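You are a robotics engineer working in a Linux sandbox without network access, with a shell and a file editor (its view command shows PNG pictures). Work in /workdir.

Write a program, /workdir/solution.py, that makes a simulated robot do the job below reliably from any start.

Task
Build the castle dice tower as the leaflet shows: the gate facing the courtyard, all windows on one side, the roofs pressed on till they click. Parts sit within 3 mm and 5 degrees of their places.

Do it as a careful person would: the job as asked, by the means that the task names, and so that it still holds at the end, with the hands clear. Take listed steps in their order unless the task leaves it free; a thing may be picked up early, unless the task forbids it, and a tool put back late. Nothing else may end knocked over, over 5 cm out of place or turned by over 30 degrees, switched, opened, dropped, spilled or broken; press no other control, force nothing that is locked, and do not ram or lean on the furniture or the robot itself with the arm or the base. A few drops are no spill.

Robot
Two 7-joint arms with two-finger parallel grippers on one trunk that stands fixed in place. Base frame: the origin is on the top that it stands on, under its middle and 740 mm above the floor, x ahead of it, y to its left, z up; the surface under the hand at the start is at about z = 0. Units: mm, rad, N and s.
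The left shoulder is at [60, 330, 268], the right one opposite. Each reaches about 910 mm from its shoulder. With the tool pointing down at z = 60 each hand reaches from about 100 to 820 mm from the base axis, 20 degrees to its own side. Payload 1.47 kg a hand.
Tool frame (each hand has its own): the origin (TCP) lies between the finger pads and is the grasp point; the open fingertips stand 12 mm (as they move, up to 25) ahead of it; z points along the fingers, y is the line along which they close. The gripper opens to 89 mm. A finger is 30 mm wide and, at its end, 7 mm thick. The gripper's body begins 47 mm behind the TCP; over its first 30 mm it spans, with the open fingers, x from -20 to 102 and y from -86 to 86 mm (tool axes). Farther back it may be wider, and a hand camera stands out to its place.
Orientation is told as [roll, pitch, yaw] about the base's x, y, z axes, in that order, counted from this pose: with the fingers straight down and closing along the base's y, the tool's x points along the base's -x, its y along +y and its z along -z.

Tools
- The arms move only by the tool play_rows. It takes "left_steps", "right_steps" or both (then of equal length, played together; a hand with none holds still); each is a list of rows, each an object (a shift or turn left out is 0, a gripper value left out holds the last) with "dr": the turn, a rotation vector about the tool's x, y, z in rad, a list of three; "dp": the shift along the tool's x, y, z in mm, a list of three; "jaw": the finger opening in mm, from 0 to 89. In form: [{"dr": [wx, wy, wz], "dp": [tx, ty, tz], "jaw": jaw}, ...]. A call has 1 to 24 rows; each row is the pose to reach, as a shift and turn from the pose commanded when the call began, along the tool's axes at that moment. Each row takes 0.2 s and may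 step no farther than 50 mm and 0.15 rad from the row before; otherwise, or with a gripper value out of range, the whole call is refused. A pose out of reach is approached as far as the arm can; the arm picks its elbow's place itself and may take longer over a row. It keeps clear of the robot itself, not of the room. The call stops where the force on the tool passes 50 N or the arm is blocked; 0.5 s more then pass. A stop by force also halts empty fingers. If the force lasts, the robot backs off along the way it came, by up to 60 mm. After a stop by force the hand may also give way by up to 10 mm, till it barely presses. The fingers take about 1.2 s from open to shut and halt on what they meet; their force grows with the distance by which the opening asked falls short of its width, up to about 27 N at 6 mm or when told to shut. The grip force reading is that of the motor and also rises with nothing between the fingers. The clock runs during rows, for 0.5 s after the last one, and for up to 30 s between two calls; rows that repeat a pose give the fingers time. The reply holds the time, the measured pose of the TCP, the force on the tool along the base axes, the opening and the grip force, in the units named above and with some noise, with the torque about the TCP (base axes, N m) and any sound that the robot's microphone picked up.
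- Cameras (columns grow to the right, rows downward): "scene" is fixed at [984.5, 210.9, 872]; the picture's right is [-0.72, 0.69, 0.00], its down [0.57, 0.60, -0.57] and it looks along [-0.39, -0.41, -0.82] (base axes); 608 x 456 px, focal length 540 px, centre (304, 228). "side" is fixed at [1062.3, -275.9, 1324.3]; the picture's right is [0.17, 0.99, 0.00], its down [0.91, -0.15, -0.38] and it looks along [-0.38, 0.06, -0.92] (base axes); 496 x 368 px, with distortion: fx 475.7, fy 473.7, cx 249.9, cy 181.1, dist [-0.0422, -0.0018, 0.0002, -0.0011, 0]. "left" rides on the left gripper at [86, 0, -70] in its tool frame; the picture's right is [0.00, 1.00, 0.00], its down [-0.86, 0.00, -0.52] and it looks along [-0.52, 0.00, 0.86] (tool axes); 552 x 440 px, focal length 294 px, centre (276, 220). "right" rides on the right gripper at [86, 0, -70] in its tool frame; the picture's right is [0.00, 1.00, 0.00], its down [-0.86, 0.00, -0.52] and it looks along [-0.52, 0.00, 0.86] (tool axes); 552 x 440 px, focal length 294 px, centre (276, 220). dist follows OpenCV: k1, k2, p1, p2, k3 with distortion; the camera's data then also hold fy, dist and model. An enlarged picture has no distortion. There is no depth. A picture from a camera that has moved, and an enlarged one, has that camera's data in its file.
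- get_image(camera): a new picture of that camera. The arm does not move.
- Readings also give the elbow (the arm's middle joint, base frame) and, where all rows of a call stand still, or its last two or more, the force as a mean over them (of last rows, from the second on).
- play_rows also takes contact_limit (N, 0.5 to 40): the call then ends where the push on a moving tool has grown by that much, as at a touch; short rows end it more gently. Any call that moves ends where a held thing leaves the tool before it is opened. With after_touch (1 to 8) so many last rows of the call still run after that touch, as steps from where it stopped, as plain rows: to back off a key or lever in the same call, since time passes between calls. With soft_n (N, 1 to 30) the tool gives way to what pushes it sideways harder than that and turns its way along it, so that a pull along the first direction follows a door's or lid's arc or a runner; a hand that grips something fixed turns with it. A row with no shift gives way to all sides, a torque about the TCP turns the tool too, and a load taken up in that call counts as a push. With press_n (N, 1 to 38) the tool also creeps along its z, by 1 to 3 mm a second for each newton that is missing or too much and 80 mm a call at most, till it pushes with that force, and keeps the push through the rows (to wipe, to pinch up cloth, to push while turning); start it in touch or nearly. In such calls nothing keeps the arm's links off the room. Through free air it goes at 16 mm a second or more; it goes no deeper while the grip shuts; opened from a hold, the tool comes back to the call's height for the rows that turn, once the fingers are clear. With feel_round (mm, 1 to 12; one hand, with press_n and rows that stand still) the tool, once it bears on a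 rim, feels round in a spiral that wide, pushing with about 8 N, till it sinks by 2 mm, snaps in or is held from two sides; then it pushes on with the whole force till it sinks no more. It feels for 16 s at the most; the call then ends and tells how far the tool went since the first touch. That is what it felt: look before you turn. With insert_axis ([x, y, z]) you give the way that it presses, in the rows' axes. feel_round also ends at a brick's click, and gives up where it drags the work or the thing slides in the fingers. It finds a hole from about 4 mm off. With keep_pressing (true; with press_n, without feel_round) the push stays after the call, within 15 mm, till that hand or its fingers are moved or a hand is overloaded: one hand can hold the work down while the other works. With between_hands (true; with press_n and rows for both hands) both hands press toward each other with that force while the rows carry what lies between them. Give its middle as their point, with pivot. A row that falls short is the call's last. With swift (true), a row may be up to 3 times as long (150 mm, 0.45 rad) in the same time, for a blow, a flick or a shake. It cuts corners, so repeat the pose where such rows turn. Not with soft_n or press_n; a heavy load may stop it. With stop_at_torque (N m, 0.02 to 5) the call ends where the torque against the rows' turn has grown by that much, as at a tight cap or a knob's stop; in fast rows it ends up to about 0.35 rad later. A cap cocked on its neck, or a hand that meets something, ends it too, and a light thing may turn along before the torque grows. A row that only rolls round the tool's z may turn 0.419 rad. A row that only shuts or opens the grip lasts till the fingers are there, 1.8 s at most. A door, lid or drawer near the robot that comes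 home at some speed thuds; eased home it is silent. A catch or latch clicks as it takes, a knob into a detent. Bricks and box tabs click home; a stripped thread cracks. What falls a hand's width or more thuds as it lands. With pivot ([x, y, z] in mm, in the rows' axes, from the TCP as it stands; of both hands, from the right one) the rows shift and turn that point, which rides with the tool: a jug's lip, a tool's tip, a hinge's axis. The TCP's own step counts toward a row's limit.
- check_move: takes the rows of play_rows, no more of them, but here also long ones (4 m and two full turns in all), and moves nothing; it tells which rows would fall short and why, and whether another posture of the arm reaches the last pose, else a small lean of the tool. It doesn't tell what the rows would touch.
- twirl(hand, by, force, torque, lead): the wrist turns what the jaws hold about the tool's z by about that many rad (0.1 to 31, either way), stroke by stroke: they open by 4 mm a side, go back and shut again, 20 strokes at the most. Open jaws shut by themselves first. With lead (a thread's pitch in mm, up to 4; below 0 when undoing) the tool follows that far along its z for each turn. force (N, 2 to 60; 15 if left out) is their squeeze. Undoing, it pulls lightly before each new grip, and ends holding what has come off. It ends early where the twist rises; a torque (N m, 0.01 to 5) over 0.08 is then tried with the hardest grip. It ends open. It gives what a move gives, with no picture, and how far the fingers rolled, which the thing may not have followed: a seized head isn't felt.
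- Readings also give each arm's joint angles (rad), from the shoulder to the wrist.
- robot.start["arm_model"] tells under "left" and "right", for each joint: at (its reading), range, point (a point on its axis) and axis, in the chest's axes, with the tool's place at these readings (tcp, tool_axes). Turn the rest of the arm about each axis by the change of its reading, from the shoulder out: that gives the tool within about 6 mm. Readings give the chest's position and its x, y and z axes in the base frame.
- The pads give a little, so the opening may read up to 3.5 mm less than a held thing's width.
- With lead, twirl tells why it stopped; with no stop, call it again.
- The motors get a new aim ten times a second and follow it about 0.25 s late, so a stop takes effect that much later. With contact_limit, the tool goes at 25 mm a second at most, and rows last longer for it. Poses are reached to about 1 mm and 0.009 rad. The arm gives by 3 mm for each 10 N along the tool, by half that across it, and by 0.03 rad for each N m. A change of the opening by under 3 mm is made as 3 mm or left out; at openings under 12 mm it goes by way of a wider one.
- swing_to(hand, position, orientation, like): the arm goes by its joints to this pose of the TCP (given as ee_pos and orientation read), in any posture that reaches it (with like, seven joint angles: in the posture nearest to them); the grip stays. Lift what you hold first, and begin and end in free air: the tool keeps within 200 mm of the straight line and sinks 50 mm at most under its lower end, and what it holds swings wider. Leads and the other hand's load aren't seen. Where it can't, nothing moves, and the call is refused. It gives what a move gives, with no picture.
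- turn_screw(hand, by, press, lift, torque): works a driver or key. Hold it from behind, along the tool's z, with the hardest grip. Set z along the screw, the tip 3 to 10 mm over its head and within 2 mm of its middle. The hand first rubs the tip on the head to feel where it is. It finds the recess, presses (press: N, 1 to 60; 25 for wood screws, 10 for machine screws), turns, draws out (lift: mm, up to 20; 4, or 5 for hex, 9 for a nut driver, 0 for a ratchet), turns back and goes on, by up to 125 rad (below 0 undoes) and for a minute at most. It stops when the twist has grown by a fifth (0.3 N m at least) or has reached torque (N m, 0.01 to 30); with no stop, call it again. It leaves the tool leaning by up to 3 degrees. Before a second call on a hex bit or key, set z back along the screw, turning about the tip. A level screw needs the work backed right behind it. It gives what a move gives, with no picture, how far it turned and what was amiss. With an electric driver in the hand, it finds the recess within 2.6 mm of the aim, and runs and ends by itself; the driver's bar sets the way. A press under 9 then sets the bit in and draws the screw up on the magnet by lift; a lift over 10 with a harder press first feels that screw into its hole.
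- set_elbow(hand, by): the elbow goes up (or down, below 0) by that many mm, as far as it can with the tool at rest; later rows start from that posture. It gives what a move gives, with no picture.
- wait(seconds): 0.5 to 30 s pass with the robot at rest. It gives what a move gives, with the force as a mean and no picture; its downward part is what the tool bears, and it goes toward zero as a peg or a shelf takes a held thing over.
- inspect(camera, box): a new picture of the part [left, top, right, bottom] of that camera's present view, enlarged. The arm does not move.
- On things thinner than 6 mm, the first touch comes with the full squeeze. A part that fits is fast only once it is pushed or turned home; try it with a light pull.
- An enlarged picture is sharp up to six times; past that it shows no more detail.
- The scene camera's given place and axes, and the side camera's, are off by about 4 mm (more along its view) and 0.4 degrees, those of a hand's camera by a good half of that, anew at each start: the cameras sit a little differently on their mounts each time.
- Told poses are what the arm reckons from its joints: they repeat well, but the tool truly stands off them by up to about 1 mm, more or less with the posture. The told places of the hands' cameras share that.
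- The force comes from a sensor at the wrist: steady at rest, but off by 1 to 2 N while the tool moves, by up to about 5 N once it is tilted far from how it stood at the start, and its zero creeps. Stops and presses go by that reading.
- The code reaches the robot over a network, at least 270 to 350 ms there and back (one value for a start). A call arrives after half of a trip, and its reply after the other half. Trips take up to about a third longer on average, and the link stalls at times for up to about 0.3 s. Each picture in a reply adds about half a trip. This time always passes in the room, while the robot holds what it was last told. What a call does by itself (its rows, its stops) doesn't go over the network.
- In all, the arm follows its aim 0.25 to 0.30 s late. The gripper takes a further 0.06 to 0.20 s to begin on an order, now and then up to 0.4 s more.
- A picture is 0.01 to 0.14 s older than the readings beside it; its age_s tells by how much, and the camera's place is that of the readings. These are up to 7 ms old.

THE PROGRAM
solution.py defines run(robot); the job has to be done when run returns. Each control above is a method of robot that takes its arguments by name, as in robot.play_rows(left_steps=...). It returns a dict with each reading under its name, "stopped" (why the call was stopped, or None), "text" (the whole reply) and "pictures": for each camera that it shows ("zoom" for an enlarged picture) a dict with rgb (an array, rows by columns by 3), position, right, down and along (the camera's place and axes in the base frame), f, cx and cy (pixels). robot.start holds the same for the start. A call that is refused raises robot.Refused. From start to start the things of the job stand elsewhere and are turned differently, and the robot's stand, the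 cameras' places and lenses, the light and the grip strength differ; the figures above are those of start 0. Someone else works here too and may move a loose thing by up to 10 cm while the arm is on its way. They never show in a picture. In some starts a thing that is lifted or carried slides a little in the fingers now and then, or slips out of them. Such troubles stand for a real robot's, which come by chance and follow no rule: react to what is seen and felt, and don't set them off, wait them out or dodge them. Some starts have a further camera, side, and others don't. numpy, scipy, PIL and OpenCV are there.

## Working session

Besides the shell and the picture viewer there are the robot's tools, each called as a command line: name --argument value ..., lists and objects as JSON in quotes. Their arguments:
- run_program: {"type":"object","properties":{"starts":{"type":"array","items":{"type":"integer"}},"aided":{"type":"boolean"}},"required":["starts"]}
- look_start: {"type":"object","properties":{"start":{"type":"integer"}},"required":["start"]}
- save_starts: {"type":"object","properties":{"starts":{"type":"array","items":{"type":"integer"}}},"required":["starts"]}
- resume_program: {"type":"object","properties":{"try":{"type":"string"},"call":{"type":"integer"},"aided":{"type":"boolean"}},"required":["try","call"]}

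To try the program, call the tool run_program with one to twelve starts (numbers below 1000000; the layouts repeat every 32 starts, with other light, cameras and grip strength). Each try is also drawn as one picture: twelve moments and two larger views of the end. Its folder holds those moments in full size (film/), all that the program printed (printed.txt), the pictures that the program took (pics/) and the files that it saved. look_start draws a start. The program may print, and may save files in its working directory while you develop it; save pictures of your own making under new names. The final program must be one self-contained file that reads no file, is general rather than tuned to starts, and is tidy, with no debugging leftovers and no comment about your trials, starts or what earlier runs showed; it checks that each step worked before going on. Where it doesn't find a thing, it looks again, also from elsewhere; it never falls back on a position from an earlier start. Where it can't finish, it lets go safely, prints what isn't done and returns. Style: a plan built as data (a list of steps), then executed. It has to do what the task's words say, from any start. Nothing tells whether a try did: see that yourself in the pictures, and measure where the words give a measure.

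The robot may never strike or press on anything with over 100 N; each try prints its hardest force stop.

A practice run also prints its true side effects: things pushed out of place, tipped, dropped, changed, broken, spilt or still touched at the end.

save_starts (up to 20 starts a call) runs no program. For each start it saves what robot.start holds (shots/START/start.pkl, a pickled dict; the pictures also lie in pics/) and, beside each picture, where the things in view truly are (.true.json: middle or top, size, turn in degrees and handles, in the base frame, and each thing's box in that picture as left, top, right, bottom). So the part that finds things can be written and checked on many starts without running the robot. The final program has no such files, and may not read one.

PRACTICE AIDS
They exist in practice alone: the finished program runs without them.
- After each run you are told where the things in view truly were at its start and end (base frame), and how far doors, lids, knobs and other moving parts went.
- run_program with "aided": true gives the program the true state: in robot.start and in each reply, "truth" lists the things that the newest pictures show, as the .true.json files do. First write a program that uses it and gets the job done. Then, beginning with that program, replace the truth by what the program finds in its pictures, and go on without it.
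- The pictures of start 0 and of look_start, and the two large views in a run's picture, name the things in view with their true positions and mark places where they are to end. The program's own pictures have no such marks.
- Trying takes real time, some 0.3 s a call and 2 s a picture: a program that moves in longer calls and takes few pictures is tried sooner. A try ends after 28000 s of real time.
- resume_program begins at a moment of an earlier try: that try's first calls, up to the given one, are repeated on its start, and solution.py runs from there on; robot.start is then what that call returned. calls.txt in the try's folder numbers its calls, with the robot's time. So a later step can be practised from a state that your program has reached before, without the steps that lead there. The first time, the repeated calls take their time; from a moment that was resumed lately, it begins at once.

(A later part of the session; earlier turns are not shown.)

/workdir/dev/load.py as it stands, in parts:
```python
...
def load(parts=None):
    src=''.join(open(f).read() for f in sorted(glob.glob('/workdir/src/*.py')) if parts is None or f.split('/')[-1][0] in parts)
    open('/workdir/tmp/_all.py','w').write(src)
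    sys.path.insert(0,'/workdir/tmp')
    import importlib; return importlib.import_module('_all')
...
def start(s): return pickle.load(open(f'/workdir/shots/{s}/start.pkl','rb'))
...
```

```bash
cd /workdir; ls; ls src dev tmp runs; wc -l src/* dev/*; cat src/a_head.py src/b_shapes.py
```

```text
dev
pics
runs
shots
solution.py
src
start0
tmp
dev:
base.py
dims.py
geom.py
kin.py
load.py
ortho.py

runs:
002_start1
004_start2
005_start2
006_start0
007_start2
008_start2

src:
a_head.py
b_shapes.py
c_vision.py

tmp:
_all.py
a.png
b.png
c1.py
col.py
d1.py
fixed.pkl
k0.py
lay.py
leaf.py
m0.png
m1.png
m2.png
m3.png
mm.py
mont.py
mount.py
t1.py
   72 src/a_head.py
  237 src/b_shapes.py
  267 src/c_vision.py
   45 dev/base.py
  129 dev/dims.py
   17 dev/geom.py
   45 dev/kin.py
   28 dev/load.py
   21 dev/ortho.py
  861 total
"""Builds the castle dice tower of the leaflet with two arms and their cameras.

Units are mm, rad and N. Poses are 4 x 4 matrices in the base frame. A part's own frame has
its origin under its middle and z up; x runs along a rampart, toward the gate, along a flag,
and on the courtyard from the tower to the pillars. Windows lie on the -y side.
"""
from dataclasses import dataclass
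from functools import cached_property, lru_cache
from itertools import product

import cv2
import numpy as np
from numpy.linalg import inv, norm
from scipy.spatial import ConvexHull
from scipy.spatial.transform import Rotation

DEG = np.pi / 180
UP = np.array([0.0, 0.0, 1.0])


class Trouble(Exception):
    """A step did not work out."""


# ------------------------------------------------------------------ poses

def frame(xyz=(0, 0, 0), yaw=0.0, pitch=0.0, roll=0.0):
    pose = np.eye(4)
    pose[:3, :3] = Rotation.from_euler("xyz", [roll, pitch, yaw]).as_matrix()
    pose[:3, 3] = xyz
    return pose


def from_vector(v):
    """The pose of a shift v[:3] and a rotation vector v[3:]."""
    pose = np.eye(4)
    pose[:3, :3] = Rotation.from_rotvec(v[3:]).as_matrix()
    pose[:3, 3] = v[:3]
    return pose


def to_vector(pose):
    return np.r_[pose[:3, 3], Rotation.from_matrix(pose[:3, :3]).as_rotvec()]


def apply(pose, points):
    return np.asarray(points, float) @ pose[:3, :3].T + pose[:3, 3]


def shifted(pose, by):
    """The pose moved along the base axes."""
    pose = pose.copy()
    pose[:3, 3] += by
    return pose


def heading(pose):
    return np.arctan2(pose[1, 0], pose[0, 0])


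def lean(pose):
    """The angle between the pose's z and the vertical."""
    return np.arccos(np.clip(pose[2, 2], -1, 1))


def apart(a, b):
    """The level distance between two poses."""
    return norm(a[:2, 3] - b[:2, 3])


DOWN = np.diag([-1.0, 1.0, -1.0, 1.0])  # the tool at orientation [0, 0, 0]


# ------------------------------------------------------------------ models of the things

class Shape:
    """Convex solids, with the edges that a camera can see on them."""

    def __init__(self, colour=None, turns=1):
        self.colour = colour
        self.turns = turns  # how often it looks the same in a full turn; 0 for a round thing
        self.solids, self.edges, self.flanks = [], [], []

    def outline(self, points, closed=True):
        points = [np.array(p, float) for p in points]
        self.edges += zip(points, points[1:] + points[:1] if closed else points[1:])

    def rectangle(self, x0, x1, y0, y1, z):
        self.outline([(x0, y0, z), (x1, y0, z), (x1, y1, z), (x0, y1, z)])

    def uprights(self, x0, x1, y0, y1, z0, z1):
        for x, y in product((x0, x1), (y0, y1)):
            self.outline([(x, y, z0), (x, y, z1)], closed=False)

    def block(self, x0, x1, y0, y1, z0, z1):
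        self.solids.append(np.array(list(product((x0, x1), (y0, y1), (z0, z1))), float))

    def box(self, x0, x1, y0, y1, z0, z1, rims=None):
        self.block(x0, x1, y0, y1, z0, z1)
        self.uprights(x0, x1, y0, y1, z0, z1)
        for z in (z0, z1) if rims is None else rims:
            self.rectangle(x0, x1, y0, y1, z)

    @staticmethod
    def circle(x, y, z, radius, count=20):
        angles = np.arange(count) * 2 * np.pi / count
        return np.c_[x + radius * np.cos(angles), y + radius * np.sin(angles), np.full(count, z)]

    def ring(self, x, y, z, radius):
        count = int(np.clip(4 * radius, 10, 32))
        self.outline(self.circle(x, y, z, radius / np.cos(np.pi / count), count))

    def cone(self, x, y, z0, r0, z1, r1):
        self.solids.append(np.r_[self.circle(x, y, z0, r0), self.circle(x, y, z1, r1)])
        self.flanks.append((x, y, z0, r0, z1, r1))

    @cached_property
    def corners(self):
        return np.concatenate(self.solids)

    @cached_property
    def middle(self):
        return (self.corners.min(0) + self.corners.max(0)) / 2

    @cached_property
    def radius(self):
        return norm(self.corners - self.middle, axis=1).max()

    @cached_property
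    def planes(self):
        """For each solid, its faces as rows [normal, offset]; inside is below zero."""
        return [np.unique(ConvexHull(s).equations.round(4), axis=0) for s in self.solids]

    def hides(self, points, eye):
        hidden = np.zeros(len(points), bool)
        for planes in self.planes:
            depth = -(points @ planes[:, :3].T + planes[:, 3]) - 0.06
            rate = (eye - points) @ planes[:, :3].T + 1e-9
            enter = np.where(rate < 0, depth / rate, 0).max(1)
            leave = np.where(rate > 0, depth / rate, 1).min(1)
            hidden |= np.maximum(enter, 0) < np.minimum(leave, 1)
        return hidden

    def distance(self, points):
        """A lower bound on the distance of the points from the thing."""
        return np.min([(points @ p[:, :3].T + p[:, 3]).max(-1) for p in self.planes], axis=0)

    def samples(self, eye, spacing):
        """Points on the edges and outlines that show from the eye, and their directions."""
        lines = list(self.edges)
        for x, y, z0, r0, z1, r1 in self.flanks:
            dx, dy, dz = eye - (x, y, z0)
            cosine = (r0 - dz * (r0 - r1) / (z1 - z0)) / max(np.hypot(dx, dy), 1e-6)
            if abs(cosine) < 1:
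                for a in np.arctan2(dy, dx) + np.array([1, -1]) * np.arccos(cosine):
                    lines.append([(x + r * np.cos(a), y + r * np.sin(a), z) for r, z in ((r0, z0), (r1, z1))])
        lines = np.array(lines, float)
        spans = lines[:, 1] - lines[:, 0]
        lengths = norm(spans, axis=1)
        counts = np.maximum(1, np.round(lengths / spacing)).astype(int)
        which = np.repeat(np.arange(len(lines)), counts)
        along = np.concatenate([(np.arange(n) + 0.5) / n for n in counts])
        points = lines[which, 0] + spans[which] * along[:, None]
        seen = ~self.hides(points, eye)
        return points[seen], (spans / lengths[:, None])[which][seen]


SOCKET_DEPTH = 6.0  # how far a part goes into the courtyard or the storey under it
COURT_TOP = 14.0
TRAY_FLOOR = 4.0
TOWER_X, PILLAR_X, RAMPART_X, SIDE_Y = -64.0, 81.0, 19.0, 36.0
PEG_XY, TURRET_TOP = 22.0, 33.4


def courtyard_shape():
    shape = Shape("felt")
    shape.block(-100, 100, -50, 50, 0, COURT_TOP)
    shape.rectangle(-100, 100, -50, 50, COURT_TOP)
    shape.rectangle(-34, 70, -31, 31, COURT_TOP + 0.2)
    holes = [(TOWER_X, 0, 24.85, 24.85), (PILLAR_X, 0, 2.58, 23.2)]
    for y in (-SIDE_Y, SIDE_Y):
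        holes += [(RAMPART_X, y, 48.25, 2.58), (PILLAR_X, y, 9.18, 9.18)]
    for x, y, a, b in holes:
        shape.rectangle(x - a, x + a, y - b, y + b, COURT_TOP)
    shape.painted = [np.array(list(product((-34, 70), (-31, 31), (COURT_TOP,))), float)]
    return shape


def storey_shape(colour, height):
    shape = Shape(colour, turns=4)
    for a, b in ((-28, -25.1), (25.1, 28)):
        shape.block(a, b, -28, 28, SOCKET_DEPTH, height)
        shape.block(-28, 28, a, b, SOCKET_DEPTH, height)
    shape.block(-27.9, 27.9, -27.9, 27.9, SOCKET_DEPTH, height - 0.3)
    shape.painted = shape.solids[:4]
    shape.block(-24.5, 24.5, -24.5, 24.5, 0, SOCKET_DEPTH)
    shape.uprights(-28, 28, -28, 28, SOCKET_DEPTH, height)
    for half, z in ((28, SOCKET_DEPTH), (28, height), (25.1, height)):
        shape.rectangle(-half, half, -half, half, z)
    return shape


def crown_shape():
    shape = Shape("stone", turns=4)
    wall = Shape()
    wall.block(-27.9, 27.9, 25.05, 28, SOCKET_DEPTH, 21.7)
    wall.box(-5, 5, 25.05, 28, 21.7, 27.6, rims=[27.6])
    wall.outline([(-16, 28, SOCKET_DEPTH), (16, 28, SOCKET_DEPTH)], closed=False)
    for y, side in product((25.05, 28), (-1, 1)):
        wall.outline([(5 * side, y, 21.7), (15 * side, y, 21.7)], closed=False)
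    for k in range(4):
        turn = frame(yaw=k * np.pi / 2)
        shape.solids += [apply(turn, s) for s in wall.solids]
        shape.edges += [apply(turn, e) for e in wall.edges]
        x, y, _ = apply(turn, (PEG_XY, PEG_XY, 0))
        shape.cone(x, y, SOCKET_DEPTH, 7.9, TURRET_TOP, 7.9)
        shape.cone(x, y, TURRET_TOP, 4, 39.3, 4)
        shape.ring(x, y, TURRET_TOP, 7.9)
        shape.ring(x, y, 40, 3.3)
    shape.painted = list(shape.solids)
    shape.block(-24.5, 24.5, -24.5, 24.5, 0, SOCKET_DEPTH)
    return shape


def pillar_shape():
    shape = Shape("stone", turns=4)
    shape.box(-8.85, 8.85, -8.85, 8.85, 0, 30, rims=[0])
    shape.box(-10, 10, -10, 10, 30, 44)
    shape.rectangle(-2.62, 2.62, -2.62, 2.62, 44)
    return shape


def rampart_shape(half, merlons):
    shape = Shape("tan", turns=2)
    shape.box(-half, half, -2.23, 2.23, 0, 28, rims=[0])
    pitch = (2 * half - 10) / (merlons - 1)
    for k in range(merlons):
        x = k * pitch - half
        shape.box(x, x + 10, -2.23, 2.23, 28, 34, rims=[34])
        if k:
            shape.rectangle(x - pitch + 10, x, -2.23, 2.23, 28)
    return shape


def roof_shape():
    shape = Shape("blue", turns=0)
    shape.cone(0, 0, 0, 10.5, 7.6, 10.5)
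    shape.cone(0, 0, 7.6, 10.5, 26, 1.2)
    for z, radius in ((0.4, 10.5), (7.6, 10.5), (26, 1.2), (0, 4.3)):
        shape.ring(0, 0, z, radius)
    return shape


def pennant_shape(colour):
    shape = Shape(colour)
    shape.cone(0, 0, 1, 2.25, 51, 2.25)
    shape.ring(0, 0, 52, 1.4)
    flag = [(2.2, 36), (22, 39), (22, 48), (2.2, 51)]
    sides = [[(x, y, z) for x, z in flag] for y in (-1.3, 1.3)]
    shape.solids.append(np.concatenate(sides))
    for side in sides:
        shape.outline(side, closed=False)
    for k in (1, 2):
        shape.outline([side[k] for side in sides], closed=False)
    return shape


def tray_shape(colour):
    shape = Shape(colour, turns=2)
    for a, b in ((-132, -128), (128, 132)):
        shape.block(-145, 145, a, b, 0, 10)
        shape.block(a + np.sign(a) * 13, b + np.sign(a) * 13, -132, 132, 0, 10)
    shape.block(-145, 145, -132, 132, 0, TRAY_FLOOR - 0.5)
    for side in (-1, 1):
        shape.outline([(-130, 132 * side, 9), (130, 132 * side, 9)], closed=False)
        shape.outline([(145 * side, -117, 9), (145 * side, 117, 9)], closed=False)
    return shape


def leaflet_shape():
    """The board leans back from its foot, which runs along y; it faces +x."""
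    def on_board(u0, u1, v0, v1):
        return [(-0.5 * v, u, 0.866 * v) for u, v in ((u0, v0), (u1, v0), (u1, v1), (u0, v1))]
    shape = Shape("paper")
    board = on_board(-211, 211, 0, 302)
    shape.outline(board)
    shape.outline(on_board(60, 195, 12, 81))
    shape.painted = [np.array(on_board(-211, 211, 84, 302)), np.array(on_board(-211, 57, 0, 84))]
    back = [(-190, u, 0) for u in (-211, 211)] + [(-160, u, 261.5) for u in (-211, 211)]
    shape.solids.append(np.array(board + back, float))
    return shape


SHAPES = {
    "courtyard": courtyard_shape(),
    "pillar": pillar_shape(),
    "long rampart": rampart_shape(47.9, 6),
    "short rampart": rampart_shape(22.9, 3),
    "gatehouse": storey_shape("stone", 60),
    "beige storey": storey_shape("tan", 48),
    "purple storey": storey_shape("purple", 48),
    "crown": crown_shape(),
    "roof": roof_shape(),
    "red pennant": pennant_shape("red"),
    "yellow pennant": pennant_shape("yellow"),
    "orange tray": tray_shape("orange"),
    "white tray": tray_shape("white"),
    "leaflet": leaflet_shape(),
}
```

```bash
cd /workdir; cat src/c_vision.py; cat dev/load.py dev/kin.py dev/base.py
```

```text
# ------------------------------------------------------------------ pictures

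def ramp(value, zero, one):
    return np.clip((value - zero) / (one - zero), 0, 1)


def tints(rgb):
    """Warmth, greenness and brightness of each pixel, on a log scale."""
    r, g, b = np.log(cv2.GaussianBlur(rgb.astype(np.float32), (0, 0), 0.7) + 6).transpose(2, 0, 1)
    return np.dstack([(r - b) / 2, g - (r + b) / 2, g])


def mat_tint(rgb):
    """The tint of the green table mat, which serves as the white balance."""
    pixels = tints(rgb)[::3, ::3].reshape(-1, 3)
    tint = np.array([0.0, 0.15, 4.7])
    for width in (0.09, 0.06, 0.05, 0.05):
        near = (np.abs(pixels - tint) < (3 * width, width, 0.8)).all(1)
        if near.sum() > 200:
            tint = np.median(pixels[near], axis=0)
    return tint


class View:
    """A picture with its camera."""

    def __init__(self, picture, correction=np.eye(4), mat=None):
        axes = np.array([picture[k] for k in ("right", "down", "along")]).T
        self.told = np.eye(4)
        self.told[:3, :3] = Rotation.from_matrix(axes).as_matrix()
        self.told[:3, 3] = picture["position"]
        self.pose = self.told @ correction
        self.f = picture["f"]
        self.centre = np.array([picture["cx"], picture["cy"]]) - 0.5
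        self.rgb = np.ascontiguousarray(picture["rgb"])
        self.size = np.array(self.rgb.shape[1::-1])
        self.mat = mat_tint(self.rgb) if mat is None else mat
        self.colour = lru_cache(None)(self._colour)

    @property
    def eye(self):
        return self.pose[:3, 3]

    def depth(self, points):
        return (np.asarray(points) - self.eye) @ self.pose[:3, 2]

    def project(self, points):
        local = (np.asarray(points) - self.eye) @ self.pose[:3, :3]
        return local[..., :2] / np.maximum(local[..., 2:], 1) * self.f + self.centre

    def on_level(self, pixels, z):
        """Where the pixels' rays meet the level z."""
        flat = (np.asarray(pixels, float) - self.centre) / self.f
        rays = np.concatenate([flat, np.ones(flat.shape[:-1] + (1,))], -1) @ self.pose[:3, :3].T
        return self.eye + rays * ((z - self.eye[2]) / np.minimum(rays[..., 2], -1e-3))[..., None]

    def scale(self, point):
        """Pixels per mm at the point."""
        return self.f / max(self.depth(point), 20.0)

    def inside(self, pixels, border=0):
        return ((pixels >= border) & (pixels < self.size - 1 - border)).all(-1)

    @cached_property
    def tone(self):
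        return cv2.GaussianBlur(np.sqrt(self.rgb.astype(np.float32) + 8), (0, 0), 0.8)

    @cached_property
    def tint(self):
        return tints(self.rgb) - (self.mat - (0, 0.15, 0)).astype(np.float32)

    def _colour(self, name):
        """How well each pixel goes with the named colour, from 0 to 1."""
        warm, green, bright = self.tint.transpose(2, 0, 1)
        strength, hue = np.hypot(warm, green), np.arctan2(green, warm) / DEG

        def hued(middle, half, least):
            off = np.abs((hue - middle + 180) % 360 - 180)
            return ramp(off, half + 6, half - 6) * ramp(strength, 0.75 * least, 1.25 * least)

        neutral = ramp(np.abs(green), 0.11, 0.06) * ramp(np.abs(warm), 0.24, 0.16)
        return {
            "blue": lambda: hued(178, 28, 0.33),
            "purple": lambda: hued(-106, 32, 0.3),
            "red": lambda: hued(-42, 24, 0.35),
            "yellow": lambda: hued(44, 16, 0.55),
            "orange": lambda: hued(14, 24, 0.65),
            "tan": lambda: hued(22, 26, 0.19) * ramp(strength, 0.8, 0.62),
            "felt": lambda: hued(97, 26, 0.33),
            "mat": lambda: ramp(np.abs(green - 0.16), 0.1, 0.06) * ramp(np.abs(warm), 0.24, 0.16),
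            "white": lambda: neutral * ramp(bright, 0.05, 0.35),
            "paper": lambda: neutral * ramp(bright, -0.35, -0.05),
            "stone": lambda: ramp(np.abs(green), 0.14, 0.09) * ramp(np.abs(warm), 0.36, 0.24) * ramp(bright, 0.5, 0.15),
        }[name]().astype(np.float32)

    def share(self, name, points):
        """The share of the points that have the named colour."""
        pixels = self.project(points)
        pixels = np.round(pixels[self.inside(pixels)]).astype(int)
        return float(self.colour(name)[pixels[:, 1], pixels[:, 0]].mean()) if len(pixels) else 0.0

    def edge_points(self, shape, pose, others=(), spacing=5.0):
        """The thing's edge points that show here, with their pixels and normals in the picture."""
        spacing /= self.scale(apply(pose, shape.middle))
        points, directions = shape.samples(apply(inv(pose), self.eye), spacing)
        points, directions = apply(pose, points), directions @ pose[:3, :3].T
        pixels = self.project(points)
        keep = self.inside(pixels, 4)
        for other, where in others:
            back = inv(where)
            keep[keep] = ~other.hides(apply(back, points[keep]), apply(back, self.eye))
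        along = self.project(points + 0.1 * directions) - pixels
        keep &= norm(along, axis=1) > 0.02 * self.scale(apply(pose, shape.middle))
        normals = along[keep, ::-1] * (1, -1) / norm(along[keep], axis=1, keepdims=True)
        return points[keep], pixels[keep], normals

    def steepness(self, pixels, normals, reach):
        """Offsets along the normals, half a pixel apart, and the picture's slope at each."""
        offsets = np.arange(-reach - 1, reach + 1.1, 0.5)
        tones = 0
        for aside in (-2.0, 0.0, 2.0):
            spots = (pixels + aside * normals[:, ::-1] * (1, -1))[:, None] + offsets[:, None] * normals[:, None]
            tones = tones + cv2.remap(self.tone, spots.astype(np.float32), None, cv2.INTER_CUBIC,
                                      borderMode=cv2.BORDER_REPLICATE) / 3
        return offsets[1:-1], norm(tones[:, 2:] - tones[:, :-2], axis=2)

    def nearest_edges(self, pixels, normals, reach):
        """How far along each normal an edge lies, and how clear it is."""
        offsets, slope = self.steepness(pixels, normals, reach)
        peaks = (slope[:, 1:-1] >= slope[:, 2:]) & (slope[:, 1:-1] > slope[:, :-2])
        appeal = peaks * np.sqrt(slope[:, 1:-1]) * np.exp(-0.5 * (offsets[1:-1] / (0.6 * reach)) ** 2)
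        best, rows = appeal.argmax(1) + 1, np.arange(len(pixels))
        a, b, c = (slope[rows, best + k] for k in (-1, 0, 1))
        fine = np.clip(0.25 * (a - c) / np.minimum(a - 2 * b + c, -1e-6), -0.5, 0.5)
        return offsets[best] + fine, ramp(b, 0.1, 0.45) * peaks.any(1)

    def sensitivity(self, points, normals, about):
        """Pixels along the normals for each mm and rad of a motion in the frame `about`."""
        local = (points - self.eye) @ self.pose[:3, :3]
        pull = np.c_[normals, -(normals * local[:, :2]).sum(1) / local[:, 2]] * self.f / local[:, 2:]
        pull = pull @ self.pose[:3, :3].T @ about[:3, :3]
        return np.c_[pull, np.cross(apply(inv(about), points), pull)]


@dataclass
class Fit:
    pose: np.ndarray
    quality: float  # the share of the model's edges that the picture bears out


def level_frame(shape, pose):
    """A frame with z up at the thing's middle."""
    return frame(apply(pose, shape.middle), heading(pose))


def best_start(view, shape, pose, ranges, others=(), about=None):
    """Tries a grid of motions (half ranges for the six axes) and gives the pose that best meets edges."""
    about = level_frame(shape, pose) if about is None else about
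    points, pixels, normals = view.edge_points(shape, pose, others, spacing=8.0)
    if len(points) < 8:
        return pose
    gain = view.sensitivity(points, normals, about)
    ranges = np.array(ranges, float)
    travel = ranges * np.sqrt((gain ** 2).mean(0))
    step = max(1.5, (np.prod(2 * travel[ranges > 0] + 1) / 9000) ** (1 / np.count_nonzero(ranges)))
    grid = np.array(list(product(*[np.linspace(-r, r, 2 * int(np.ceil(t / step)) + 1)
                                   for r, t in zip(ranges, travel)])))
    moves = grid @ gain.T
    reach = int(np.abs(moves).max()) + 2
    offsets, slope = view.steepness(pixels, normals, reach)
    slope = cv2.dilate(slope / (slope + 0.4), np.ones((1, 2 * int(step) - 1)))
    columns = np.round((moves - offsets[0]) * 2).astype(int)
    scores = slope[np.arange(len(points)), columns].mean(1)
    scores -= 0.02 * norm(grid / np.maximum(ranges, 1e-9), axis=1)
    return about @ from_vector(grid[scores.argmax()]) @ inv(about) @ pose


def fit(view, shape, pose, freedom, others=(), about=None, start=None, reaches=(5, 3, 2, 2)):
    """Moves the model onto the picture's edges; `freedom` is how far it may stray on each of six axes."""
    about = level_frame(shape, pose) if about is None else about
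    stiffness = np.diag(1 / np.square(freedom))
    motion = np.zeros(6) if start is None else to_vector(inv(about) @ start @ inv(pose) @ about)
    quality = 0.0
    for reach in reaches:
        now = about @ from_vector(motion)
        points, pixels, normals = view.edge_points(shape, now @ inv(about) @ pose, others)
        if len(points) < 10:
            return Fit(pose, 0.0)
        offsets, clear = view.nearest_edges(pixels, normals, reach)
        gain, step = view.sensitivity(points, normals, now), np.zeros(6)
        for width in np.geomspace(reach, 0.25 * reach, 5):
            weights = clear / (1 + ((offsets - gain @ step) / width) ** 2)
            step = np.linalg.solve((gain.T * weights) @ gain + stiffness,
                                   gain.T @ (weights * offsets) - stiffness @ motion)
        motion = to_vector(from_vector(motion) @ from_vector(step))
        quality = float(np.mean(clear * ramp(np.abs(offsets - gain @ step), 1.3, 0.6)))
    return Fit(about @ from_vector(motion) @ inv(about) @ pose, quality)


def silhouette(view, shape, pose, origin, size):
    mask = np.zeros(size[::-1], np.uint8)
    for solid in getattr(shape, "painted", shape.solids):
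        corners = np.round((view.project(apply(pose, solid)) - origin) * 8).astype(np.int32)
        cv2.fillConvexPoly(mask, cv2.convexHull(corners), 1, shift=3)
    return mask


def colour_match(view, shape, pose, reach):
    """Slides the thing over its level by up to `reach`, to where its colour fills it and ends at its outline."""
    middle = apply(pose, shape.middle)
    scale = view.scale(middle)
    pixels = view.project(apply(pose, shape.corners))
    band, slack = int(np.clip(0.15 * shape.radius, 3, 14) * scale) + 1, int(reach * scale)
    origin = np.floor(pixels.min(0)).astype(int) - band
    size = np.ceil(pixels.max(0)).astype(int) + band - origin
    if size.max() > 1.5 * view.size.max():
        return 0.0, pose
    body = silhouette(view, shape, pose, origin, size)
    border = cv2.dilate(body, np.ones((2 * band + 1,) * 2, np.uint8)) - body
    pattern = (body / max(body.sum(), 1) - border / max(border.sum(), 1)).astype(np.float32)
    move = np.array([[1, 0, slack - origin[0]], [0, 1, slack - origin[1]]], float)
    window = cv2.warpAffine(view.colour(shape.colour), move, tuple(map(int, size + 2 * slack)), flags=cv2.INTER_NEAREST)
    _, score, _, best = cv2.minMaxLoc(cv2.matchTemplate(window, pattern, cv2.TM_CCORR))
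    there = view.on_level(view.project(middle) + np.array(best) - slack, middle[2])
    return score, shifted(pose, there - middle)


def colour_spots(view, shape, level, count, within):
    """The middles of the densest patches of the thing's colour, as points on the level."""
    scale = view.scale(view.on_level(view.size / 2, level))
    blur = max(1.0, 0.3 * shape.radius * scale)
    shrink = min(1.0, 4 / blur)
    density = cv2.resize(view.colour(shape.colour), None, fx=shrink, fy=shrink, interpolation=cv2.INTER_AREA)
    density = cv2.GaussianBlur(density, (0, 0), blur * shrink)
    rows, columns = np.nonzero((density >= cv2.dilate(density, np.ones((9, 9)))) & (density > 0.07))
    order = np.argsort(-density[rows, columns])
    spots = []
    for spot in view.on_level((np.c_[columns, rows][order] + 0.5) / shrink - 0.5, level):
        if len(spots) < count and within(spot) and all(norm(spot - s) > 0.5 * shape.radius for s in spots):
            spots.append(spot)
    return spots


def search(view, shape, rest, within, count=8, others=()):
    """Finds things of this shape that lie as `rest` does, at any place and heading; best first."""
    level = apply(rest, shape.middle)[2]
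    turns = shape.turns if lean(rest) < 0.1 else 1
    yaws = np.arange(0, 2 * np.pi / turns - 1e-6, 7.5 * DEG) if turns else [0.0]
    found = []
    for spot in colour_spots(view, shape, level, count, within):
        tries = []
        for yaw in yaws:
            pose = frame(yaw=yaw) @ rest
            pose = shifted(pose, spot - apply(pose, shape.middle))
            tries.append(colour_match(view, shape, pose, 0.6 * shape.radius + 4))
        scores = np.array([t[0] for t in tries])
        peaks = (scores >= np.roll(scores, 1)) & (scores >= np.roll(scores, -1)) & (scores > max(0.15, 0.7 * scores.max()))
        for k in sorted(np.flatnonzero(peaks), key=lambda k: -scores[k])[:3]:
            pose = colour_match(view, shape, tries[k][1], 0.2 * shape.radius + 2)[1]
            play = 2 + 0.06 * shape.radius
            for part in (1.0, 0.4):
                pose = best_start(view, shape, pose, np.array([play, play, 0, 0, 0, 0.14 * bool(turns)]) * part, others)
            result = fit(view, shape, pose, (5, 5, 1, 0.004, 0.004, 0.1), others, reaches=(3, 2, 2))
            result.quality = np.sqrt(result.quality * max(colour_match(view, shape, result.pose, 0)[0], 0))
            found.append(result)
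    return sorted(found, key=lambda f: -f.quality)
import glob,pickle,json,sys,time
G={}
def load(parts=None):
    src=''.join(open(f).read() for f in sorted(glob.glob('/workdir/src/*.py')) if parts is None or f.split('/')[-1][0] in parts)
    open('/workdir/tmp/_all.py','w').write(src)
    sys.path.insert(0,'/workdir/tmp')
    import importlib; return importlib.import_module('_all')
def truth(s):
    T=[]
    for f in glob.glob(f'/workdir/shots/{s%32}/pics/*.true.json'):
        for t in json.load(open(f))['things']:
            if not any(u['name']==t['name'] and u['centre']==t['centre'] for u in T): T.append(t)
    return T
def start(s): return pickle.load(open(f'/workdir/shots/{s}/start.pkl','rb'))
def draw(view,items,im=None,gamma=.8):
    import cv2,numpy as np
    if im is None: im=(255*(view.rgb[...,::-1]/255.)**gamma).astype('u1').copy()
    for it in items:
        shape,pose=it[:2]; others=it[2] if len(it)>2 else ()
        _,px,_=view.edge_points(shape,pose,others)
        for u in px: cv2.circle(im,tuple(np.round(u*16).astype(int)),13,(0,255,0) if len(it)<4 else it[3],-1,cv2.LINE_AA,4)
    return im
def sheet(ims,n,out,size=None):
    import cv2,numpy as np
    size=size or ims[0].shape[1::-1]
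    ims=[cv2.resize(i,size,interpolation=cv2.INTER_AREA) for i in ims]
    while len(ims)%n: ims.append(ims[0]*0)
    cv2.imwrite(out,np.vstack([np.hstack(ims[i:i+n]) for i in range(0,len(ims),n)]))
class Chain:
    def __init__(self, model, chest):
        self.limits = np.array(model['range'], float)
        R, t, points, axes = np.eye(3), np.array(chest, float), [], []
        for p, a, q in zip(np.array(model['point']), np.array(model['axis']), model['at']):
            a = a / np.linalg.norm(a)
            points.append(R @ p + t); axes.append(R @ a)
            r = Rot.from_rotvec(-a * q).as_matrix()
            R, t = R @ r, R @ (p - r @ p) + t
        self.points, self.axes = np.array(points), np.array(axes)
        self.tcp = R @ model['tcp'] + t
        self.tool = Rot.from_matrix(R @ np.array(model['tool_axes']).T).as_matrix()
        self.K = np.array([np.cross(np.eye(3), a) for a in self.axes])
    def links(self, Q):
        Q = np.atleast_2d(Q)
        R, t, Rs, ts = np.eye(3), np.zeros(3), [], []
        for i in range(7):
            q = Q[:, i, None, None]
            r = np.eye(3) + np.sin(q) * self.K[i] + (1 - np.cos(q)) * (self.K[i] @ self.K[i])
            t = (R @ (self.points[i] - r @ self.points[i])[..., None])[..., 0] + t
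            R = R @ r
            Rs.append(R); ts.append(t)
        return np.stack(Rs, 1), np.stack(ts, 1)
    def fk(self, Q):
        R, t = self.links(Q)
        return R[:, 6] @ self.tcp + t[:, 6], R[:, 6] @ self.tool
    def ik(self, P, RR, j3=0.0):
        P = np.atleast_2d(P); RR = np.reshape(RR, (-1, 3, 3))
        d = P - 247 * RR[:, :, 2] - self.points[0]
        Q = np.tile([0, .4, j3, 1.7, 0, 1.04, 0.], (len(P), 1))
        Q[:, 0] = np.arctan2(d[:, 1], d[:, 0]) * self.axes[0, 2]
        rel = self.fk(Q)[1].transpose(0, 2, 1) @ RR
        Q[:, 6] = np.arctan2(rel[:, 1, 0] - rel[:, 0, 1], rel[:, 0, 0] + rel[:, 1, 1]) * self.axes[6, 2]
        free = [0, 1, 3, 4, 5, 6]
        for _ in range(25):
            R, t = self.links(Q)
            p = R[:, 6] @ self.tcp + t[:, 6]
            e = np.c_[P - p, 200 * Rot.from_matrix(RR @ (R[:, 6] @ self.tool).transpose(0, 2, 1)).as_rotvec()]
            a = np.einsum('nkij,kj->nki', R, self.axes)
            o = np.einsum('nkij,kj->nki', R, self.points) + t
            J = np.concatenate([np.cross(a, p[:, None] - o), 200 * a], 2)[:, free]
            dq = np.linalg.solve(J @ J.transpose(0, 2, 1) + 25 * np.eye(6), J @ e[..., None])[..., 0]
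            Q[:, free] += dq / np.maximum(1, np.abs(dq).max(1, keepdims=True) / .4)
        Q[:, 6] = (Q[:, 6] + np.pi) % (2 * np.pi) - np.pi
        return Q, np.linalg.norm(e, axis=1) < .5
import numpy as np, cv2, pickle
from scipy.spatial.transform import Rotation as Rot
DOWN=np.diag([-1.,1,-1])
def rz(a): return Rot.from_euler('z',a).as_matrix()
def pose(r,h):
    return np.array(r[h+'_ee_pos'],float), Rot.from_euler('xyz',r[h+'_orientation']).as_matrix()@DOWN
class A:
    def __init__(s,robot): s.robot=robot; s.r=robot.start; s.log=[]
    def go(s,h,p,R,jaw=None,step=40,**kw):
        p0,R0=pose(s.r,h)
        dp=R0.T@(np.array(p,float)-p0); dr=Rot.from_matrix(R0.T@R).as_rotvec()
        n=int(max(1,np.ceil(np.linalg.norm(dp)/step),np.ceil(np.linalg.norm(dr)/.14)))
        rows=[dict(dp=list(dp*(i+1)/n),dr=list(dr*(i+1)/n)) for i in range(n)]
        if jaw is not None:
            for r in rows: r['jaw']=jaw
        s.r=s.robot.play_rows(**{h+'_steps':rows},**kw)
        p1,R1=pose(s.r,h)
        print('go',h,np.round(p,1),'err',np.round(p1-p,2),np.round(Rot.from_matrix(R1@R.T).as_rotvec(),4),s.r['stopped'],list(s.r.get('pictures',{})),s.r['t'],s.r[h+'_joint angles'])
        return s.r
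    def pic(s,h,box=None):
        if box is None: r=s.robot.get_image(camera=h); p=r['pictures'][h]
        else: r=s.robot.inspect(camera=h,box=box); p=r['pictures']['zoom']
        s.log.append(dict(pic=p,pose=pose(s.r,h) if h in('left','right') else None,h=h))
        return r
    def save(s): pickle.dump(s.log,open('log.pkl','wb'))
    def swing(s,h,p,R,j3=0.):
        ch=Chain(s.robot.start['arm_model'][h],s.robot.start['chest position'])
        Q,ok=ch.ik(np.array(p,float),R,j3)
        s.r=s.robot.swing_to(hand=h,position=list(map(float,p)),orientation=list(Rot.from_matrix(R@DOWN).as_euler('xyz')),like=list(Q[0]))
        p1,R1=pose(s.r,h)
        print('swing',h,np.round(p,1),ok,np.round(Q[0],2),'err',np.round(p1-p,2),np.round(Rot.from_matrix(R1@R.T).as_rotvec(),4),s.r['stopped'],s.r['t'],s.r[h+'_joint angles'])
    def view(s,h,C,yaw,tilt,d):
        R=rz(np.radians(yaw))@Rot.from_euler('y',np.radians(tilt)).as_matrix()@DOWN
        al=R@np.array([-.517,0,.856]); cam=np.array(C)-al*d
        s.swing(h,cam-R@np.array([86,0,-70.]),R)
    def zoom(s,h,X,half):
        p,R=pose(s.r,h) if h in('left','right') else (None,None)
        if p is None:
            c=s.robot.start['pictures'][h]; q=np.array([c['right'],c['down'],c['along']])@(np.array(X)-c['position']); f,cx,cy=c['f'],c['cx'],c['cy']
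        else:
            q=np.array([[0,1,0],[-.856,0,-.517],[-.517,0,.856]])@(R.T@(np.array(X)-p)-[86,0,-70]); f,cx,cy=294.1,276,220
        u,v,w=f*q[0]/q[2]+cx,f*q[1]/q[2]+cy,f*half/q[2]
        s.pic(h,[int(max(0,u-w)),int(max(0,v-w)),int(min(2*cx,u+w)),int(min(2*cy,v+w))])
        s.log[-1]['q']={k:s.r[k+'_joint angles'] for k in('left','right')}
        s.log[-1]['X']=X
```

View /workdir/start0/pics/000_scene.png

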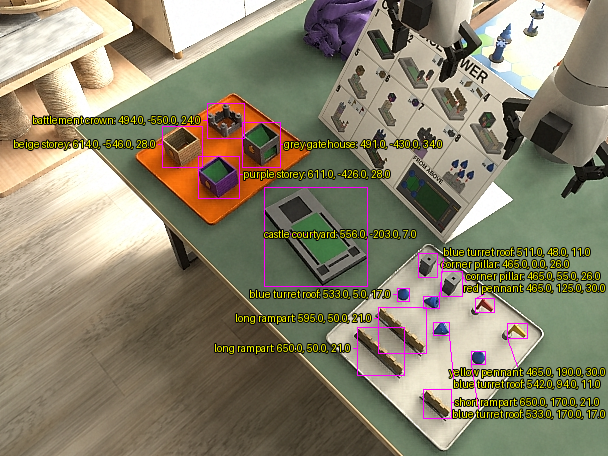

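```bash
cd /workdir; cat shots/0/pics/000_scene.true.json | python3 -c "
import json,sys
d=json.load(sys.stdin)
print(d.keys())
for t in d['things']: print(t)
"; cat runs/008_start2/calls.txt | head; ls runs/008_start2; python3 - <<E
import pickle
s=pickle.load(open('shots/0/start.pkl','rb'))
print(s.keys()); print(s['arm_model'])
E
```

```text
dict_keys(['time_s', 'things'])
{'name': 'castle courtyard', 'centre': [556.0, -203.0, 7.0], 'size': [204.0, 104.0, 14.0], 'yaw': 81.0, 'tilt': 0, 'foot_top_z': [0.0, 14.0], 'box': [264, 187, 367, 286]}
{'name': 'grey gatehouse', 'centre': [491.0, -430.0, 34.0], 'size': [56.0, 56.0, 60.0], 'yaw': 92.0, 'tilt': 0, 'foot_top_z': [4.0, 64.0], 'box': [242, 122, 280, 167]}
{'name': 'beige storey', 'centre': [614.0, -546.0, 28.0], 'size': [56.0, 56.0, 48.0], 'yaw': 92.0, 'tilt': 0, 'foot_top_z': [4.0, 52.0], 'box': [162, 126, 202, 167]}
{'name': 'purple storey', 'centre': [611.0, -426.0, 28.0], 'size': [56.0, 56.0, 48.0], 'yaw': 92.0, 'tilt': 0, 'foot_top_z': [4.0, 52.0], 'box': [198, 156, 239, 198]}
{'name': 'battlement crown', 'centre': [494.0, -550.0, 24.0], 'size': [60.0, 60.0, 40.0], 'yaw': 92.0, 'tilt': 0, 'foot_top_z': [4.0, 44.0], 'box': [207, 103, 244, 138]}
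{'name': 'long rampart', 'centre': [650.0, 50.0, 21.0], 'size': [96.0, 5.0, 34.0], 'yaw': 90.0, 'tilt': 0, 'foot_top_z': [4.0, 38.0], 'box': [357, 327, 404, 375]}
{'name': 'long rampart', 'centre': [595.0, 50.0, 21.0], 'size': [96.0, 5.0, 34.0], 'yaw': 90.0, 'tilt': 0, 'foot_top_z': [4.0, 38.0], 'box': [378, 307, 426, 353]}
{'name': 'short rampart', 'centre': [650.0, 170.0, 21.0], 'size': [5.0, 46.0, 34.0], 'yaw': 180.0, 'tilt': 0, 'foot_top_z': [4.0, 38.0], 'box': [423, 389, 451, 418]}
{'name': 'corner pillar', 'centre': [465.0, 0.0, 26.0], 'size': [20.0, 20.0, 44.0], 'yaw': 90.0, 'tilt': 0, 'foot_top_z': [4.0, 48.0], 'box': [418, 253, 437, 277]}
{'name': 'red pennant', 'centre': [465.0, 125.0, 30.0], 'size': [24.0, 5.0, 52.0], 'yaw': 90.0, 'tilt': 2, 'foot_top_z': [3.0, 56.0], 'box': [475, 298, 494, 312]}
{'name': 'corner pillar', 'centre': [465.0, 55.0, 26.0], 'size': [20.0, 20.0, 44.0], 'yaw': 90.0, 'tilt': 0, 'foot_top_z': [4.0, 48.0], 'box': [441, 271, 462, 296]}
{'name': 'yellow pennant', 'centre': [465.0, 190.0, 30.0], 'size': [24.0, 5.0, 52.0], 'yaw': 90.0, 'tilt': 2, 'foot_top_z': [3.0, 56.0], 'box': [507, 323, 527, 338]}
{'name': 'blue turret roof', 'centre': [533.0, 5.0, 17.0], 'size': [21.0, 21.0, 26.0], 'yaw': 90.0, 'tilt': 0, 'foot_top_z': [4.0, 30.0], 'box': [397, 288, 409, 301]}
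{'name': 'blue turret roof', 'centre': [511.0, 48.0, 11.0], 'size': [21.0, 21.0, 26.0], 'yaw': -99.0, 'tilt': 117, 'foot_top_z': [-6.0, 28.0], 'box': [423, 296, 439, 308]}
{'name': 'blue turret roof', 'centre': [542.0, 94.0, 11.0], 'size': [21.0, 21.0, 26.0], 'yaw': -59.0, 'tilt': 117, 'foot_top_z': [-6.0, 28.0], 'box': [433, 322, 449, 335]}
{'name': 'blue turret roof', 'centre': [533.0, 170.0, 17.0], 'size': [21.0, 21.0, 26.0], 'yaw': 90.0, 'tilt': 0, 'foot_top_z': [4.0, 30.0], 'box': [471, 351, 485, 364]}
1 2.6 s swing_to
2 5.2 s swing_to
3 6.4 s play_rows
4 7.5 s play_rows
5 8.6 s play_rows
6 9.8 s play_rows
7 11.0 s play_rows
8 12.3 s play_rows
9 14.8 s play_rows
10 17.3 s play_rows
calls.txt
film
film.png
log.pkl
pics
printed.txt
solution.py
dict_keys(['stopped', 'text', 't', 'left_ee_pos', 'left_orientation', 'left_wrist_force', 'left_moment', 'left_opening', 'left_gripper_force', 'left_joint angles', 'left_elbow', 'right_ee_pos', 'right_orientation', 'right_wrist_force', 'right_moment', 'right_opening', 'right_gripper_force', 'right_joint angles', 'right_elbow', 'chest position', 'chest axes', 'pictures', 'arm_model'])
{'left': {'at': [0.6929, -0.22934, -0.02635, 2.08375, -0.00646, 1.28631, -2.47296], 'range': [[-3.05433, 3.05433], [-2.02458, 2.05949], [-3.05433, 3.05433], [-0.05236, 3.15905], [-3.05433, 3.05433], [-1.65806, 3.10669], [-3.05433, 3.05433]], 'point': [[60.0, 330.0, 0.0], [60.0, 330.0, 0.0], [8.7, 372.5, 285.4], [49.0, 341.0, 297.3], [324.2, 124.0, 275.8], [324.2, 124.0, 275.8], [383.9, 76.8, 178.9]], 'axis': [[0.0, 0.0, -1.0], [0.6387, 0.7694, 0.0], [0.1749, -0.1452, -0.9738], [0.6188, 0.7856, -0.006], [-0.7531, 0.5954, 0.2799], [0.6202, 0.7844, 0.0002], [-0.0008, 0.0003, 1.0]], 'slides': [False, False, False, False, False, False, False], 'tcp': [384.0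, 76.8, 29.1], 'tool_axes': [[-1.0, 0.0003, -0.0008], [0.0003, 1.0, -0.0003], [0.0008, -0.0003, -1.0]]}, 'right': {'at': [1.06919, -0.56304, -0.42656, 2.21151, -0.2241, 1.45526, -2.41222], 'range': [[-3.05433, 3.05433], [-2.02458, 2.05949], [-3.05433, 3.05433], [-0.05236, 3.15905], [-3.05433, 3.05433], [-1.65806, 3.10669], [-3.05433, 3.05433]], 'point': [[60.0, -330.0, 0.0], [60.0, -330.0, 0.0], [-15.2, -467.1, 247.8], [23.3, -442.1, 273.3], [295.1, -222.6, 308.6], [295.1, -222.6, 308.6], [351.7, -172.1, 211.6]], 'axis': [[0.0, 0.0, 1.0], [-0.8768, 0.4809, 0.0], [-0.2567, -0.468, 0.8456], [-0.6299, 0.7446, 0.2209], [0.7411, 0.6613, -0.116], [-0.6658, 0.7461, 0.0002], [-0.0006, -0.0003, -1.0]], 'slides': [False, False, False, False, False, False, False], 'tcp': [351.6, -172.1, 61.8], 'tool_axes': [[-1.0, 0.0007, 0.0006], [0.0007, 1.0, -0.0003], [-0.0006, -0.0003, -1.0]]}}
```

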